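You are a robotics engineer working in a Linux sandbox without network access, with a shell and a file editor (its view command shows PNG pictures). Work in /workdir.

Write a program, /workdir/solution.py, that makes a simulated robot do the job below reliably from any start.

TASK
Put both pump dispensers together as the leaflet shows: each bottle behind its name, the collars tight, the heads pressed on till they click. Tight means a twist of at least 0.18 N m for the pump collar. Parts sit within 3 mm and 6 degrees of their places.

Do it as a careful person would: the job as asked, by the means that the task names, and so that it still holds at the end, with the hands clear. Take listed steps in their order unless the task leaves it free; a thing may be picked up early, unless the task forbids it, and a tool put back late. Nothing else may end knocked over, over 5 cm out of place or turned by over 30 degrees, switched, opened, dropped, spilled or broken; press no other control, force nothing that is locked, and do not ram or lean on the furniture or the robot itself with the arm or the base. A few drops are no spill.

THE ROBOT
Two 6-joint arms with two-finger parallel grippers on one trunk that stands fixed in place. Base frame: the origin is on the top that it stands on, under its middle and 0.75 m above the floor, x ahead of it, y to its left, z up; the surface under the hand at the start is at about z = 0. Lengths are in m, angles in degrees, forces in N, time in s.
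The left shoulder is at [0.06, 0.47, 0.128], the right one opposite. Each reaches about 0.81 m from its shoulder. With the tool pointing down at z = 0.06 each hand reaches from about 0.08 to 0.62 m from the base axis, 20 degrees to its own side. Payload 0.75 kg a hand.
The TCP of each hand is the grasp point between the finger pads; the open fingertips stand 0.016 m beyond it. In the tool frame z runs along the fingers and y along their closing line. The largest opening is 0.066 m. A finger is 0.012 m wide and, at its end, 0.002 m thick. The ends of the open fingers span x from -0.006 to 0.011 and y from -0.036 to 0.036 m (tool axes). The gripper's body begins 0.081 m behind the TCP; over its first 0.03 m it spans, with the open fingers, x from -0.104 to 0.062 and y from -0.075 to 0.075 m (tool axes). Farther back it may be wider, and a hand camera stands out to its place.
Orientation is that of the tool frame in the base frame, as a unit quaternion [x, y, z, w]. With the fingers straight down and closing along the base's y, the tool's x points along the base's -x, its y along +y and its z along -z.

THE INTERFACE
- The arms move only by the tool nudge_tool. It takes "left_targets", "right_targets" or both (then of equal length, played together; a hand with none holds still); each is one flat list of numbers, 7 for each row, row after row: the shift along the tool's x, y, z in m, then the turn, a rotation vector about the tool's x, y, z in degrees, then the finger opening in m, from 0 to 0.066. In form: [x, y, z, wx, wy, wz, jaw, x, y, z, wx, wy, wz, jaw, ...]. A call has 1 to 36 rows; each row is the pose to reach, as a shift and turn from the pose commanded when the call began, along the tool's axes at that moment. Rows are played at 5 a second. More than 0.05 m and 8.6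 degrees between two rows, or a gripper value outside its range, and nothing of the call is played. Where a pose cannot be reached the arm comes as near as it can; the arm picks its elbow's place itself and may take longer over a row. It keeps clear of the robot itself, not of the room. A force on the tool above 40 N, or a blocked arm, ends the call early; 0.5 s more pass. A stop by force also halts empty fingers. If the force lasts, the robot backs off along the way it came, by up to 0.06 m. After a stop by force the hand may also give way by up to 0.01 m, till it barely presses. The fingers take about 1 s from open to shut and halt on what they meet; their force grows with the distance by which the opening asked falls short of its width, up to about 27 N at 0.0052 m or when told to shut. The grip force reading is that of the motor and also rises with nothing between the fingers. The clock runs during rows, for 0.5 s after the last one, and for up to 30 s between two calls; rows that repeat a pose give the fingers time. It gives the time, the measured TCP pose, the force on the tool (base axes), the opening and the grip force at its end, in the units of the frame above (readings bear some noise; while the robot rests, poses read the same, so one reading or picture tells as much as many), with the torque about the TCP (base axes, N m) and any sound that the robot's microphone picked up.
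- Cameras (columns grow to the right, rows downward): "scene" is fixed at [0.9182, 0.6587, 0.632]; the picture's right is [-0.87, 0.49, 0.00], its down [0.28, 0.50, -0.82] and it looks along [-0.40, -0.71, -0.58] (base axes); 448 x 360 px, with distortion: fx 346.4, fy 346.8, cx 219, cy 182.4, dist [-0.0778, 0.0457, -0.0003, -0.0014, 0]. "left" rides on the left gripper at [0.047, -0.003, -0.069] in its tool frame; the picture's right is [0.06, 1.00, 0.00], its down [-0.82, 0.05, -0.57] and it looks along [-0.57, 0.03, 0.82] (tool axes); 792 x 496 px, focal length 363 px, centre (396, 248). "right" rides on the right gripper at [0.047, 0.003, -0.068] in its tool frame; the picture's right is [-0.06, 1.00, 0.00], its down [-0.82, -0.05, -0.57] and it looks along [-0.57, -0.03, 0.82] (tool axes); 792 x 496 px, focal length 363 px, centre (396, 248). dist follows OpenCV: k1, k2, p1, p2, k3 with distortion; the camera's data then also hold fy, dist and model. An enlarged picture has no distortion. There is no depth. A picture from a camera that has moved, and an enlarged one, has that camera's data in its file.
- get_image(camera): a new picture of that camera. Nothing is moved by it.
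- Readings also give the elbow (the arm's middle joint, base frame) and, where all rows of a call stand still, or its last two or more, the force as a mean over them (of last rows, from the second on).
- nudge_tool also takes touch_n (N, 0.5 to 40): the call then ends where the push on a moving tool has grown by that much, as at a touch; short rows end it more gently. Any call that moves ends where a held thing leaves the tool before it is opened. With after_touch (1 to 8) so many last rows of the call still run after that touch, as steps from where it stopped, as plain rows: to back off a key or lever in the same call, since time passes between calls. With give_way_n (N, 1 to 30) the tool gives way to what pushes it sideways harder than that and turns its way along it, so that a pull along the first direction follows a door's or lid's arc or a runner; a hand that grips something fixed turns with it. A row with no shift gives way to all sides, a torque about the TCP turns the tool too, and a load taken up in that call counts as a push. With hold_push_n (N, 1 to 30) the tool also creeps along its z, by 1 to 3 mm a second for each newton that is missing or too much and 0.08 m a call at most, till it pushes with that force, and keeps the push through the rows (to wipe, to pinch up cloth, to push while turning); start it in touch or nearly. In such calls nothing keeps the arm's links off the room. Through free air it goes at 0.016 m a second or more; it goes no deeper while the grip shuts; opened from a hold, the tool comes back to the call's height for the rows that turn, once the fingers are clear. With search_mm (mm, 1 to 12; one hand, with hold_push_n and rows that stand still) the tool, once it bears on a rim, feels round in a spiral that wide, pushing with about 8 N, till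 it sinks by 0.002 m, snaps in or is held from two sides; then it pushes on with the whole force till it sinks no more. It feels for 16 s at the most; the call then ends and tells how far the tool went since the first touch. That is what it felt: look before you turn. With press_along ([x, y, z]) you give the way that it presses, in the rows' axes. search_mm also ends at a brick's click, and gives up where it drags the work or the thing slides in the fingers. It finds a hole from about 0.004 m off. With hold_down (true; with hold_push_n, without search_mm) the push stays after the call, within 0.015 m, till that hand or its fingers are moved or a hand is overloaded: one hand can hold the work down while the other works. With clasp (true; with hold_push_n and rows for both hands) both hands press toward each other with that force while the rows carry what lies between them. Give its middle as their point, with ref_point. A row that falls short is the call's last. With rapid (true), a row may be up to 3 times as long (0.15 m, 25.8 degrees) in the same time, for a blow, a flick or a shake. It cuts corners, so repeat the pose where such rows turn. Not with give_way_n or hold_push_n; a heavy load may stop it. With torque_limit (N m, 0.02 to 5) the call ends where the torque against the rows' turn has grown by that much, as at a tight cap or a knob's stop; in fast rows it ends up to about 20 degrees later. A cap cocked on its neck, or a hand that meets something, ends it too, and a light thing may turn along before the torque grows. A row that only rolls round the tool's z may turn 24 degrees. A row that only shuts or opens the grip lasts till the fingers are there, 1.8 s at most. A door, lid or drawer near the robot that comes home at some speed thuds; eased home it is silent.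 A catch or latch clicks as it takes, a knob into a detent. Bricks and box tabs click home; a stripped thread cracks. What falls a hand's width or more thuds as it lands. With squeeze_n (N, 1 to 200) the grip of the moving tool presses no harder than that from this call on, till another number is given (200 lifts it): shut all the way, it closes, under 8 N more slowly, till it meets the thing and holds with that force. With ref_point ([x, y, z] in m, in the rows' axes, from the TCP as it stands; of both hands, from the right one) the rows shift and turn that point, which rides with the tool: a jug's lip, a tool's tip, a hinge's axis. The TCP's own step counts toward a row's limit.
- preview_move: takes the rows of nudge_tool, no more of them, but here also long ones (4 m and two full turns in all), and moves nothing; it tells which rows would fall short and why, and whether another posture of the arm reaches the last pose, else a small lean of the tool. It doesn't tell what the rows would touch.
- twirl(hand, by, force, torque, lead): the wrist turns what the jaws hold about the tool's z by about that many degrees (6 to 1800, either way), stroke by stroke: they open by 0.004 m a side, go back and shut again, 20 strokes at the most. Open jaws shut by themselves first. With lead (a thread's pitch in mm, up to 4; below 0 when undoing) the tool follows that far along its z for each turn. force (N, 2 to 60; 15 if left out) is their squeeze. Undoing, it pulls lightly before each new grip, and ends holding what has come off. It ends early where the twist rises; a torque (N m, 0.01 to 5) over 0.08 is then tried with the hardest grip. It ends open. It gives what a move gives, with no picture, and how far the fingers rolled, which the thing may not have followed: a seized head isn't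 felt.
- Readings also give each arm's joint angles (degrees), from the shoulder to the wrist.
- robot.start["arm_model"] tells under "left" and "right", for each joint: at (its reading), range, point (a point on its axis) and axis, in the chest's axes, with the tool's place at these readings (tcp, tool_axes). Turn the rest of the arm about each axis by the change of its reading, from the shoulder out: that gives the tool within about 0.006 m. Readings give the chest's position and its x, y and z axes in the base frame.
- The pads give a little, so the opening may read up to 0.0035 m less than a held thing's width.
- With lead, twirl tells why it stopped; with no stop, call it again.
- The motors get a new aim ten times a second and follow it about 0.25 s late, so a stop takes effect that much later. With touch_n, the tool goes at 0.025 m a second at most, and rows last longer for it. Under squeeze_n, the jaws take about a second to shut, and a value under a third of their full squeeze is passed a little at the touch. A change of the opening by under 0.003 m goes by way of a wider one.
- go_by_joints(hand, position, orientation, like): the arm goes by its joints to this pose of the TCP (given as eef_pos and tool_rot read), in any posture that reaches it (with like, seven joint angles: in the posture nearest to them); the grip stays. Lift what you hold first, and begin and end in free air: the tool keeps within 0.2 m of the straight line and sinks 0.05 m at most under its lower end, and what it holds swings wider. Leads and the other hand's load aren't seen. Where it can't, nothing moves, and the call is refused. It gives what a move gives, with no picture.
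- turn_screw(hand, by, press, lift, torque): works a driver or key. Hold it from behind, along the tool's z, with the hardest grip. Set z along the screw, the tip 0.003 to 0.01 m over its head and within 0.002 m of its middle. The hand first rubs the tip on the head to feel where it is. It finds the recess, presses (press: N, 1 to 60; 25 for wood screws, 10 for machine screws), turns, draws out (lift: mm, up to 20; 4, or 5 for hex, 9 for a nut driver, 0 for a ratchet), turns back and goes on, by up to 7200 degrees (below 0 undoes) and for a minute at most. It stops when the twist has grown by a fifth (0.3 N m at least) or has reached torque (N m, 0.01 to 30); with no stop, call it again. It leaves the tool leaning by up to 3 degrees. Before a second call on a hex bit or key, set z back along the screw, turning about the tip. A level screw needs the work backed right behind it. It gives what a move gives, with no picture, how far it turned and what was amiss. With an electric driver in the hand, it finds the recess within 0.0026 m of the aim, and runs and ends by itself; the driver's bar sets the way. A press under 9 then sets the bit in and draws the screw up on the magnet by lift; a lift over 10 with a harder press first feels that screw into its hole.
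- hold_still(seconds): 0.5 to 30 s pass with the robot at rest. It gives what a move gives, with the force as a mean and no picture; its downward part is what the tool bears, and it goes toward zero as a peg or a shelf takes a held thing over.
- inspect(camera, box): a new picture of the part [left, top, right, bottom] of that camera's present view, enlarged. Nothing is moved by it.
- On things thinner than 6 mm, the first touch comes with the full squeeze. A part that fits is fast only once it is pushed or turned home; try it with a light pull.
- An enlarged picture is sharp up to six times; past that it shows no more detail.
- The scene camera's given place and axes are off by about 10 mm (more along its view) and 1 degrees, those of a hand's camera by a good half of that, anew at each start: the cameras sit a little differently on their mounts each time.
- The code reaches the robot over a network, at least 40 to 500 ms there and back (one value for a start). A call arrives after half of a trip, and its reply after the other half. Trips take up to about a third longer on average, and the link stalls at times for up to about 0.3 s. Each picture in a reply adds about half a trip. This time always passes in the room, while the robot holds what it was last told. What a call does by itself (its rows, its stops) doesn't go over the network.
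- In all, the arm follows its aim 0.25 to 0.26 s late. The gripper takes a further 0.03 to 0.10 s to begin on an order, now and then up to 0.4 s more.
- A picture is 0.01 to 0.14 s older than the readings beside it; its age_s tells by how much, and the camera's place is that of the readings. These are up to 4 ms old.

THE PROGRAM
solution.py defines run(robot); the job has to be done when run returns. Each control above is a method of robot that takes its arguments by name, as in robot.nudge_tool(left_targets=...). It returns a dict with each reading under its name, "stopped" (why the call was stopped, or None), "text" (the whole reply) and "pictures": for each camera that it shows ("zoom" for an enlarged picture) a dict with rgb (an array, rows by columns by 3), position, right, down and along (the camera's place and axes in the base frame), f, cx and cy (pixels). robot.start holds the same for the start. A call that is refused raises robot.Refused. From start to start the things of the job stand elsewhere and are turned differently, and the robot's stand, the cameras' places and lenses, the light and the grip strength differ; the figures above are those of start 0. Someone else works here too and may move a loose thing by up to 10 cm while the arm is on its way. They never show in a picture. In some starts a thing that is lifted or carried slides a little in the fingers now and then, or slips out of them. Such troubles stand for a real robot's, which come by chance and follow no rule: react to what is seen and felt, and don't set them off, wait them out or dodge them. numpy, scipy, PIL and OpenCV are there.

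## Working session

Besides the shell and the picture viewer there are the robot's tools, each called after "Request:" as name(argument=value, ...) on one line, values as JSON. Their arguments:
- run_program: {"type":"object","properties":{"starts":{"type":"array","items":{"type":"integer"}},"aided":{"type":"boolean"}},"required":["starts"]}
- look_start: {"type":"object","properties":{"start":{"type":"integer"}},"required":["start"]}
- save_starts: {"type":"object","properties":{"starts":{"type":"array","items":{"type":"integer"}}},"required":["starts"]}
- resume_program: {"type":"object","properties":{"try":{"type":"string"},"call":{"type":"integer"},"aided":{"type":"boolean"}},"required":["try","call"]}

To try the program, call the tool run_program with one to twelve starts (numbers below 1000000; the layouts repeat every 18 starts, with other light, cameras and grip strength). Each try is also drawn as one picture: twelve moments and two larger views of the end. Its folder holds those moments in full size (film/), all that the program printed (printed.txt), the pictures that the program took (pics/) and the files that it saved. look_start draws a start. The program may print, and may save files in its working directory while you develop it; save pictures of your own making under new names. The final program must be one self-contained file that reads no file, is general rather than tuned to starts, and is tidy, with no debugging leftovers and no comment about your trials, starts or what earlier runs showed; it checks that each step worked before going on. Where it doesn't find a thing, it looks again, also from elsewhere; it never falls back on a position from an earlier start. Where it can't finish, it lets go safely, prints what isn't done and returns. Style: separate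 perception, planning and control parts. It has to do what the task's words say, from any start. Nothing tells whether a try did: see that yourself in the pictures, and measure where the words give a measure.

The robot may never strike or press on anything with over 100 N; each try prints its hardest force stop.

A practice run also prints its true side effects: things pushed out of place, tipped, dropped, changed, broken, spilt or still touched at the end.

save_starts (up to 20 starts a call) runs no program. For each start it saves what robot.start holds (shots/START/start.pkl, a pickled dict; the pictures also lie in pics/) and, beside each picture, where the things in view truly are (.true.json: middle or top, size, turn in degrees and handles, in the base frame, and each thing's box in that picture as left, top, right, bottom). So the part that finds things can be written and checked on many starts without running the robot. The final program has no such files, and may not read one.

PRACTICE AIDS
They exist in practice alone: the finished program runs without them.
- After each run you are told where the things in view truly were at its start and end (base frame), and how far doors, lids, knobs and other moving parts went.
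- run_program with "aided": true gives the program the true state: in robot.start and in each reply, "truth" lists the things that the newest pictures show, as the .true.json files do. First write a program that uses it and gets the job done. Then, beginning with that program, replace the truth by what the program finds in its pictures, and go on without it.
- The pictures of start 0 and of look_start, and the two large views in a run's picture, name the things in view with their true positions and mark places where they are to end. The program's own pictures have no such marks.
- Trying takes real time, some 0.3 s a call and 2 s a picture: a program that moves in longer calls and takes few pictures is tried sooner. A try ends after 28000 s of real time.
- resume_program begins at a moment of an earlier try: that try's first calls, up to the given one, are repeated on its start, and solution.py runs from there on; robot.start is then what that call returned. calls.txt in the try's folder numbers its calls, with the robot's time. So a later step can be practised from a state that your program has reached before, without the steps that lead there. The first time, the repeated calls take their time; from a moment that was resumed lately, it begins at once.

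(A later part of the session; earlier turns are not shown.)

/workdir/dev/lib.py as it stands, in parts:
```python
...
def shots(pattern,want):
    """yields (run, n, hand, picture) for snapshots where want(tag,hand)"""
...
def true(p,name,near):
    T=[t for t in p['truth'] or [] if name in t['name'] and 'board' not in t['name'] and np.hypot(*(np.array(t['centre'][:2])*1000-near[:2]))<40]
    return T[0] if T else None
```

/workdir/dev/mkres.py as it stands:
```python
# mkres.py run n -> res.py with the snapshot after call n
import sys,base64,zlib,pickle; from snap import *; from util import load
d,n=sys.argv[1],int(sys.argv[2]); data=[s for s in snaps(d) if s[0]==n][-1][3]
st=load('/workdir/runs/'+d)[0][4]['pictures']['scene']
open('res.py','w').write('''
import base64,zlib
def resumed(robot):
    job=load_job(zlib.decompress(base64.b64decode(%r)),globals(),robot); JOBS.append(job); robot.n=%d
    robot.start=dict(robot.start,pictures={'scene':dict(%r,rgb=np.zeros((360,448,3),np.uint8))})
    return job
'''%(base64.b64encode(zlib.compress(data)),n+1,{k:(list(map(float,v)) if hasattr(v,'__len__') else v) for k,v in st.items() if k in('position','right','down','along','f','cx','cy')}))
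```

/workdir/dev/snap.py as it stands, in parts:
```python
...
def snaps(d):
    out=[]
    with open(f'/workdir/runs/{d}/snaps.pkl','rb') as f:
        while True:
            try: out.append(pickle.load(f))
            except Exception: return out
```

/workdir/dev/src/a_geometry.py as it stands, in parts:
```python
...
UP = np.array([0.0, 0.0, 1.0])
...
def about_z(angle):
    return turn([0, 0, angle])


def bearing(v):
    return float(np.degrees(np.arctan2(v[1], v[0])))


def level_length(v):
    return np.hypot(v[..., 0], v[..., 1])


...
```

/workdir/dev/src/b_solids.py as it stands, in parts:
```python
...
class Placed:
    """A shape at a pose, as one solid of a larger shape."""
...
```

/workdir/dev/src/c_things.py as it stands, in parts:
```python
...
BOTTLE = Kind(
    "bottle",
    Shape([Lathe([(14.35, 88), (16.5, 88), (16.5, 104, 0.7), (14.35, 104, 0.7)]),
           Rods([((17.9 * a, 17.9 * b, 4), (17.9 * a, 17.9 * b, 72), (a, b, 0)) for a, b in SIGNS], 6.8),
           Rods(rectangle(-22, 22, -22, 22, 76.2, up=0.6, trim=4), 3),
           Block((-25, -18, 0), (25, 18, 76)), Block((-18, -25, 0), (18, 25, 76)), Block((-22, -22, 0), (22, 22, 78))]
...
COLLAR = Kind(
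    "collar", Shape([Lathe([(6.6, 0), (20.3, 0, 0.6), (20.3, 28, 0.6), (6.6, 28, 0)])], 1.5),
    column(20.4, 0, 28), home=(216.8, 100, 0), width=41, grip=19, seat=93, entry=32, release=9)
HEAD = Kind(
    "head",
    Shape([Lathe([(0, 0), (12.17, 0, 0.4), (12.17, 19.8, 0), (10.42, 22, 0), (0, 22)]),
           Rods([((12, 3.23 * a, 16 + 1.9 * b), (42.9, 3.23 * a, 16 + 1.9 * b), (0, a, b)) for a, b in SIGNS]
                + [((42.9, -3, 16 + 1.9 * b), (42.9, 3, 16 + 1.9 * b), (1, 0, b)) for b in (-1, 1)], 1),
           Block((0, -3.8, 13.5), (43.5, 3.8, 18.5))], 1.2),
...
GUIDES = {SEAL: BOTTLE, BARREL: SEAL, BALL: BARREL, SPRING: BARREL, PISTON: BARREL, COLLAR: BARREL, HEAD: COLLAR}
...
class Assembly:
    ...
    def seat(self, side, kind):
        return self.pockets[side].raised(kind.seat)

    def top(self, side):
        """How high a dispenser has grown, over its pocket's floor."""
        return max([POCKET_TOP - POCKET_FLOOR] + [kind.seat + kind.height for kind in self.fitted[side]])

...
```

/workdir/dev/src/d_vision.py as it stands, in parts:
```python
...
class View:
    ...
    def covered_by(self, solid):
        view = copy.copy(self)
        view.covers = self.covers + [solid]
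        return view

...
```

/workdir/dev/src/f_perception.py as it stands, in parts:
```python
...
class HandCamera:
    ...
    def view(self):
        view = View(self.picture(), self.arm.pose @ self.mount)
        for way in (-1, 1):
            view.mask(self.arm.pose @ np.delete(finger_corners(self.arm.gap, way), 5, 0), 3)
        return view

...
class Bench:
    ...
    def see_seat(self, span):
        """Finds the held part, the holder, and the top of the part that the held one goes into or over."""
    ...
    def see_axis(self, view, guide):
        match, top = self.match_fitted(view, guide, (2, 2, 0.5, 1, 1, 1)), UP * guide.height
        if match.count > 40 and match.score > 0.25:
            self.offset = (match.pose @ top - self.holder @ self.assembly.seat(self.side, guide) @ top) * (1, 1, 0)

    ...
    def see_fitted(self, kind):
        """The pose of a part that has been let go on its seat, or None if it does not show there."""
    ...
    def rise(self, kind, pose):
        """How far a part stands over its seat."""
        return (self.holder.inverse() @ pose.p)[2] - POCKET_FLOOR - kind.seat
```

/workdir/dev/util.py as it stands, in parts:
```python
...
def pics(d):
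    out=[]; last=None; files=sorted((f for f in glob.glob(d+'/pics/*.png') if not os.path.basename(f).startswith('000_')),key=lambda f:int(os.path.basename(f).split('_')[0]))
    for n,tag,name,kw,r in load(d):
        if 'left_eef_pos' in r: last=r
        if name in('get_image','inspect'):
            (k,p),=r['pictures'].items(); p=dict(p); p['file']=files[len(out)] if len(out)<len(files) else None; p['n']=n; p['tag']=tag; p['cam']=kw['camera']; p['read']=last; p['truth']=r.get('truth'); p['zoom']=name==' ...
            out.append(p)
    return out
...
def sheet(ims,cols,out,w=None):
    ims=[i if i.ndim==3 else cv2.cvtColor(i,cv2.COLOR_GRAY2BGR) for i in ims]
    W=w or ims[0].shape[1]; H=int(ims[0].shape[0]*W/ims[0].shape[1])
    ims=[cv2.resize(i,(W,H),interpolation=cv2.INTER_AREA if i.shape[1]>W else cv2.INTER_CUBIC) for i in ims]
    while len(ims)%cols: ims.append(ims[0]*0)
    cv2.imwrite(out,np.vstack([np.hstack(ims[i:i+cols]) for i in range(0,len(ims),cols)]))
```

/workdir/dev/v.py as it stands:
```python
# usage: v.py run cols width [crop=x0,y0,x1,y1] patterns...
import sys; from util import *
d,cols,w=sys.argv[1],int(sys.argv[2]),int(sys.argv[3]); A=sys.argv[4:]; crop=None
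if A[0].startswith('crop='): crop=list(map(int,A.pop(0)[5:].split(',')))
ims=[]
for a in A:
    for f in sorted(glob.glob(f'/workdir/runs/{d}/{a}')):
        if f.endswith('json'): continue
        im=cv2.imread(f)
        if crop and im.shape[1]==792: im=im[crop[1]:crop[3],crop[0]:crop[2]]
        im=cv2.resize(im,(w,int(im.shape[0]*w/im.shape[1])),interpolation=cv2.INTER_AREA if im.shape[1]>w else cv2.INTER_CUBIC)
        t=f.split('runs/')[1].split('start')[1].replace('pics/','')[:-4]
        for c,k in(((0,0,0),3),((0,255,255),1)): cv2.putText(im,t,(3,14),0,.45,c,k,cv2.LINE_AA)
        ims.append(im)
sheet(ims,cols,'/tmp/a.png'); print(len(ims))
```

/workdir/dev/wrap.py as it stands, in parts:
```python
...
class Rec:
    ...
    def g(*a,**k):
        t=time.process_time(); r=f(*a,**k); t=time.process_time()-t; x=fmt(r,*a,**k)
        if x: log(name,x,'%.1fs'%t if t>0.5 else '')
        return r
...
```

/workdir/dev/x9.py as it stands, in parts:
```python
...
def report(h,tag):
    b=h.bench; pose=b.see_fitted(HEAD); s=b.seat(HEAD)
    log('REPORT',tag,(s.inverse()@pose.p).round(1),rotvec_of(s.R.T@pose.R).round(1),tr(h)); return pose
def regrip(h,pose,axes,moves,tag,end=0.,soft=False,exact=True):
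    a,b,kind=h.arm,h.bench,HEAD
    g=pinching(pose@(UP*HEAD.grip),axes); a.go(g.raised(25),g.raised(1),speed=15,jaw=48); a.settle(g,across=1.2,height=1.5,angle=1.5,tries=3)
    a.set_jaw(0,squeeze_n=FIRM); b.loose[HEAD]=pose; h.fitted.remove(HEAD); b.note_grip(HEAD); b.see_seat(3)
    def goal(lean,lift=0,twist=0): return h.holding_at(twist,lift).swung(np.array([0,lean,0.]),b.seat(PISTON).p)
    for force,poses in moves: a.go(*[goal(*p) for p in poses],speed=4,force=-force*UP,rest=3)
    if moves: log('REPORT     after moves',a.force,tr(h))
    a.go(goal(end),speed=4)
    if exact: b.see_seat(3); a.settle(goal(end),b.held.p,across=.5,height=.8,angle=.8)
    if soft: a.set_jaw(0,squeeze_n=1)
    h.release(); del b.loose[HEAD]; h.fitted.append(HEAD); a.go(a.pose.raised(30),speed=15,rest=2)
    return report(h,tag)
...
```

```bash
cd /workdir/runs; grep -E "REPORT|snap|TROUBLE|Trace" 019_start4/log.txt | sed 's/REPORT//' | cut -c1-150
```

```text
 553   923    >> ['heard: snap'] None
 565   932  fit [-1.3 -0.8  0.9] [ 0.2  0.3 -0.1] p(441 -60 z116..161 y-107 l1) h(457 -60 z151..174 y-1 l0)
 568   958   waited [-0.8 -0.4  1. ] [ 0.4  0.2 -0.1] p(441 -60 z116..161 y-107 l1) h(457 -60 z151..174 y-1 l0)
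 579   970  tipped [-0.7 -1.4  0.8] [ 0.1  2.  -0.2] p(441 -60 z116..161 y-107 l2) h(457 -60 z150..174 y0 l2)
 588   981      after moves [-6.4 -8.6  0.9] p(441 -60 z116..161 y-107 l1) h(457 -60 z152..174 y0 l0)
 597   988  back [-0.7 -0.4  0.5] [ 0.7 -0.3  0.1] p(442 -58 z116..161 y-107 l1) h(458 -58 z152..174 y0 l1)
 600   998   waited [-0.6 -0.4  0.4] [ 0.6 -0.3  0.1] p(442 -58 z116..161 y-107 l1) h(458 -58 z152..174 y0 l1)
 609  1008  tipped [ 1.4 -1.3  1.1] [0.4 5.6 0.2] p(443 -58 z116..162 y-107 l6) h(461 -59 z148..175 y0 l5)
 615  1017      after moves [5.3 9.7 4.1] p(440 -58 z116..161 y-106 l3) h(455 -59 z151..177 y-1 l4)
 622  1023  twist [-0.8 -0.5  1. ] [ 0.9 -0.1 -0.1] p(442 -58 z116..161 y-106 l1) h(457 -59 z152..174 y-1 l1)
 625  1033   waited [-1.  -0.6  1.4] [ 1.  -0.5 -0.1] p(442 -58 z116..161 y-106 l1) h(457 -59 z152..174 y-1 l1)
 634  1043  tipped [-0.8 -1.4  1.1] [ 0.3  1.  -0.7] p(442 -58 z116..161 y-107 l2) h(458 -59 z151..174 y-1 l1)
 640  1050      after moves [-5.2 -8.6  3.3] p(442 -59 z116..161 y-106 l2) h(458 -59 z151..174 y0 l0)
 647  1056  press [-0.9 -0.6  1.1] [ 0.7 -0.2 -0.2] p(442 -58 z116..161 y-106 l1) h(458 -58 z151..174 y0 l1)
 650  1066   waited [-0.7 -0.5  0.3] [ 0.5  0.5 -0.1] p(442 -58 z116..161 y-106 l1) h(458 -58 z151..174 y0 l1)
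 678  1102    >> ['heard: snap'] None
 693  1114  fit [-0.3  0.4  1. ] [ 0.1  1.3 -0.7] p(443 33 z116..161 y-260 l1) h(459 33 z151..174 y-1 l1)
 696  1140   waited [-0.1  0.2  0.8] [-0.3  1.2 -0.7] p(443 33 z116..161 y-260 l1) h(459 33 z151..174 y-1 l1)
 706  1151  tipped [1.5 1.3 1.4] [-2.4  4.6 -1.2] p(444 34 z116..162 y-261 l5) h(461 35 z148..175 y-1 l5)
 713  1161      after moves [-7.3  9.2  0.4] p(443 33 z116..161 y-260 l3) h(460 33 z152..174 y0 l0)
 725  1171  hard [ 0.5 -0.1  1.1] [ 0.6  0.6 -0.3] p(443 33 z116..161 y-261 l2) h(460 33 z151..174 y-1 l1)
 728  1181   waited [0.1 0.6 1.2] [ 0.6  0.7 -0.4] p(443 33 z116..161 y-261 l2) h(460 33 z151..174 y-1 l1)
 737  1191  tipped [0.9 1.9 1.2] [-2.2  3.6 -1.4] p(444 34 z116..161 y-262 l4) h(461 34 z149..175 y-2 l4)
 748  1205      after moves [ 4.4 -5.5  5.4] p(441 33 z116..161 y-261 l3) h(456 34 z151..177 y-1 l4)
 758  1214  tap [-0.1  1.   1.4] [-0.5 -0.3 -0.9] p(444 33 z116..161 y-261 l2) h(460 33 z152..174 y-1 l1)
 761  1223   waited [-0.2  1.   1.7] [-0.4 -0.3 -0.9] p(444 33 z116..161 y-261 l2) h(460 33 z152..174 y-1 l1)
 771  1234  tipped [0.  2.1 1.2] [-2.   2.1 -0.9] p(443 34 z116..161 y-261 l3) h(460 34 z150..175 y-1 l3)
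 780  1245      after moves [-7.2  8.3  0.2] p(444 32 z116..161 y-261 l2) h(460 32 z152..174 y-1 l0)
 787  1250  back [0.6 1.  1. ] [-0.8  1.  -0.2] p(444 33 z116..161 y-261 l3) h(461 33 z151..174 y-1 l1)
 790  1260   waited [0.7 1.1 1.1] [-0.9  1.1 -0.3] p(444 33 z116..161 y-261 l3) h(461 33 z151..174 y-1 l1)
```

```bash
cd /workdir/dev && cat > bias.py <<'E'
from lib import *
from collections import defaultdict
E=defaultdict(list)
MID={HEAD:np.array([15.8,0,11])}
def err(h,p,kind,pose,ref):
    t=true(p,kind.name,pose.p); s=h.bench.seat(kind); g=true(p,ref.name,s.p)
    if not t or not g: return None
    est=pose@MID.get(kind,UP*kind.height/2)-h.bench.seat(ref)@(UP*ref.height/2)
    e=est-1000*np.subtract(t['centre'],g['centre']); eye=(h.arm.pose@h.camera.mount).p
    return about_z(-bearing(s.p-eye))@e
for d,n,h,p in shots('017',lambda t,h:'see_seat' in t and h.bench.load is not BOTTLE):
    b=h.bench; k=b.load
    if b.rise(k,h.arm.pose@b.held)>max(k.entry,b.assembly.top(b.side)-k.seat)+11 or level_length((h.arm.pose@b.held).p-b.seat(k).p)>20: continue
    b.see_seat(3)
    if k is HEAD: b.see_axis(h.camera.view().covered_by(Placed(k.shape,h.arm.pose@b.held)),COLLAR)
    e=err(h,p,k,h.arm.pose@b.held,GUIDES[k])
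    if e is not None: E[k.name].append(e)
for pat in('017','018','019'):
  for d,n,h,p in shots(pat,lambda t,h:'see_fitted' in t and HEAD in h.fitted):
    pose=h.bench.see_fitted(HEAD); e=err(h,p,HEAD,pose,COLLAR)
    if e is not None: E['fitted head '+pat].append(e)
for k,v in E.items(): print(k,len(v),np.mean(v,0),np.std(v,0))
E
python3 bias.py
```

```text
seal 16 [ 0.38 -0.25 -0.5 ] [0.91 0.6  0.46]
barrel 32 [-0.1  -0.17  0.34] [0.84 0.4  1.28]
ball 16 [-0.06 -0.14 -0.14] [1.09 0.58 0.75]
spring 16 [-0.4  -0.11  0.53] [1.06 0.5  1.1 ]
piston 14 [ 0.65 -0.42 -0.42] [0.89 0.66 0.76]
collar 32 [-0.22 -0.22  0.35] [1.28 0.74 0.93]
head 15 [-0.29  0.   -0.1 ] [0.53 0.45 0.41]
fitted head 017 14 [-0.67  0.04  0.44] [0.6  0.55 0.62]
fitted head 018 14 [-0.76 -0.05  0.46] [0.58 0.41 0.62]
fitted head 019 22 [-0.81 -0.24  0.94] [0.47 0.37 0.4 ]
```

```bash
cd /workdir
cp -r dev/src dev/src_017; for k in bottle seal barrel ball spring piston collar head; do cat runs/017*/log.txt | grep "see_part $k" | sed -E 's/.* sc ([0-9.]+) .*/\1/' | sort -n | awk -v k=$k '{a[NR]=$1} END{print k,NR,a[1],a[2],a[3],a[4],a[int(NR/2)],a[NR]}'; done; for k in bottle seal barrel piston collar head; do cat runs/017*/log.txt | grep "done $k" | sed -E 's/.* sc ([0-9.]+) .*/\1/' | sort -n | awk -v k=$k '{a[NR]=$1} END{print "done",k,NR,a[1],a[2],a[3],a[4],a[int(NR/2)],a[NR]}'; done;  cat runs/017*/log.txt | grep "see_holder" | sed -E 's/.* sc ([0-9.]+) .*/\1/' | sort -n | awk '{a[NR]=$1} END{print "holder",NR,a[1],a[2],a[3],a[4],a[10],a[int(NR/2)],a[NR]}'; cd dev; python3 v.py 017_start6 2 792 'pics/*' >/dev/null; python3 - <<'E'
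from lib import *
Q=pics('../runs/017_start12'); sheet([cv2.imread(p['file']) for p in Q if p['n'] in(264,266)],2,'/tmp/a.png')
E
```

```text
bottle 51 0.36 0.49 0.50 0.51 0.70 0.81
seal 34 0.03 0.66 0.70 0.72 0.80 0.87
barrel 32 0.65 0.66 0.66 0.67 0.72 0.78
ball 32 0.61 0.64 0.64 0.65 0.78 0.90
spring 37 0.24 0.32 0.45 0.46 0.54 0.70
piston 32 0.64 0.64 0.65 0.65 0.72 0.78
collar 32 0.51 0.51 0.52 0.52 0.58 0.71
head 38 0.03 0.03 0.05 0.63 0.76 0.84
done bottle 16 0.61 0.63 0.64 0.66 0.72 0.80
done seal 16 0.57 0.73 0.74 0.74 0.77 0.87
done barrel 16 0.65 0.67 0.71 0.74 0.77 0.81
done piston 16 0.53 0.54 0.58 0.59 0.61 0.72
done collar 218 0.49 0.50 0.52 0.53 0.62 0.76
done head 16 0.52 0.67 0.69 0.73 0.80 0.83
holder 346 0.20 0.38 0.41 0.41 0.44 0.61 0.92
```

View /tmp/a.png

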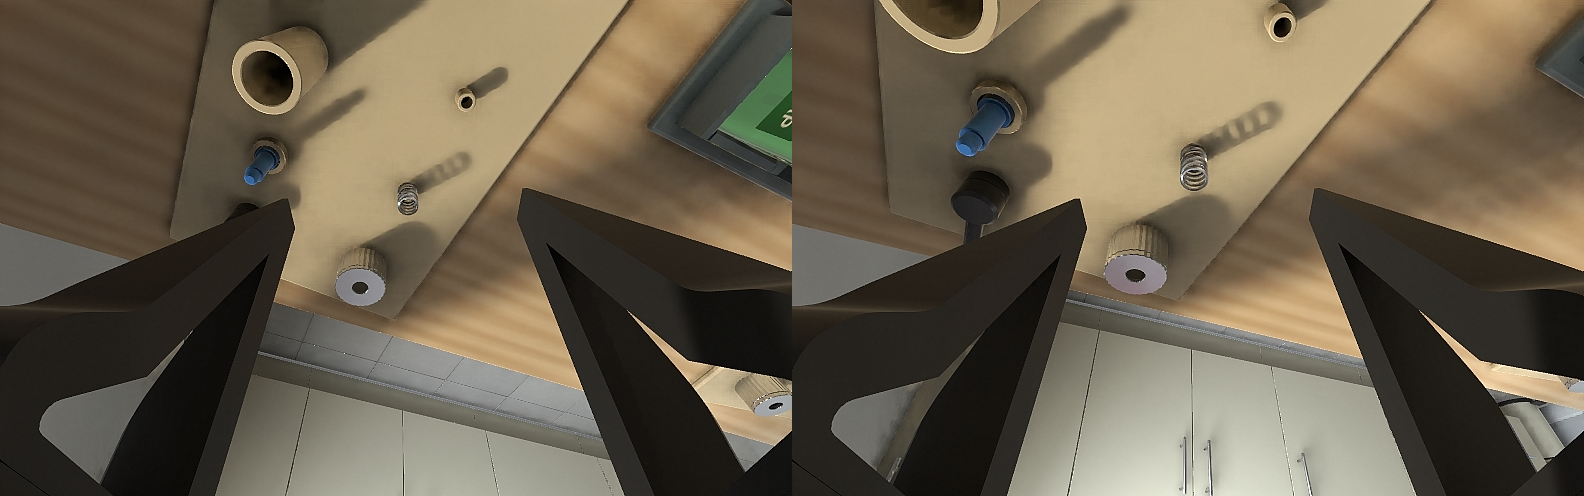

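```bash
cd /workdir/dev && wc -l src/*.py
```

```text
  126 src/a_geometry.py
  219 src/b_solids.py
  177 src/c_things.py
  191 src/d_vision.py
   71 src/e_kinematics.py
  293 src/f_perception.py
  169 src/g_planning.py
  150 src/h_arm.py
  292 src/i_skills.py
  115 src/j_job.py
 1803 total
```

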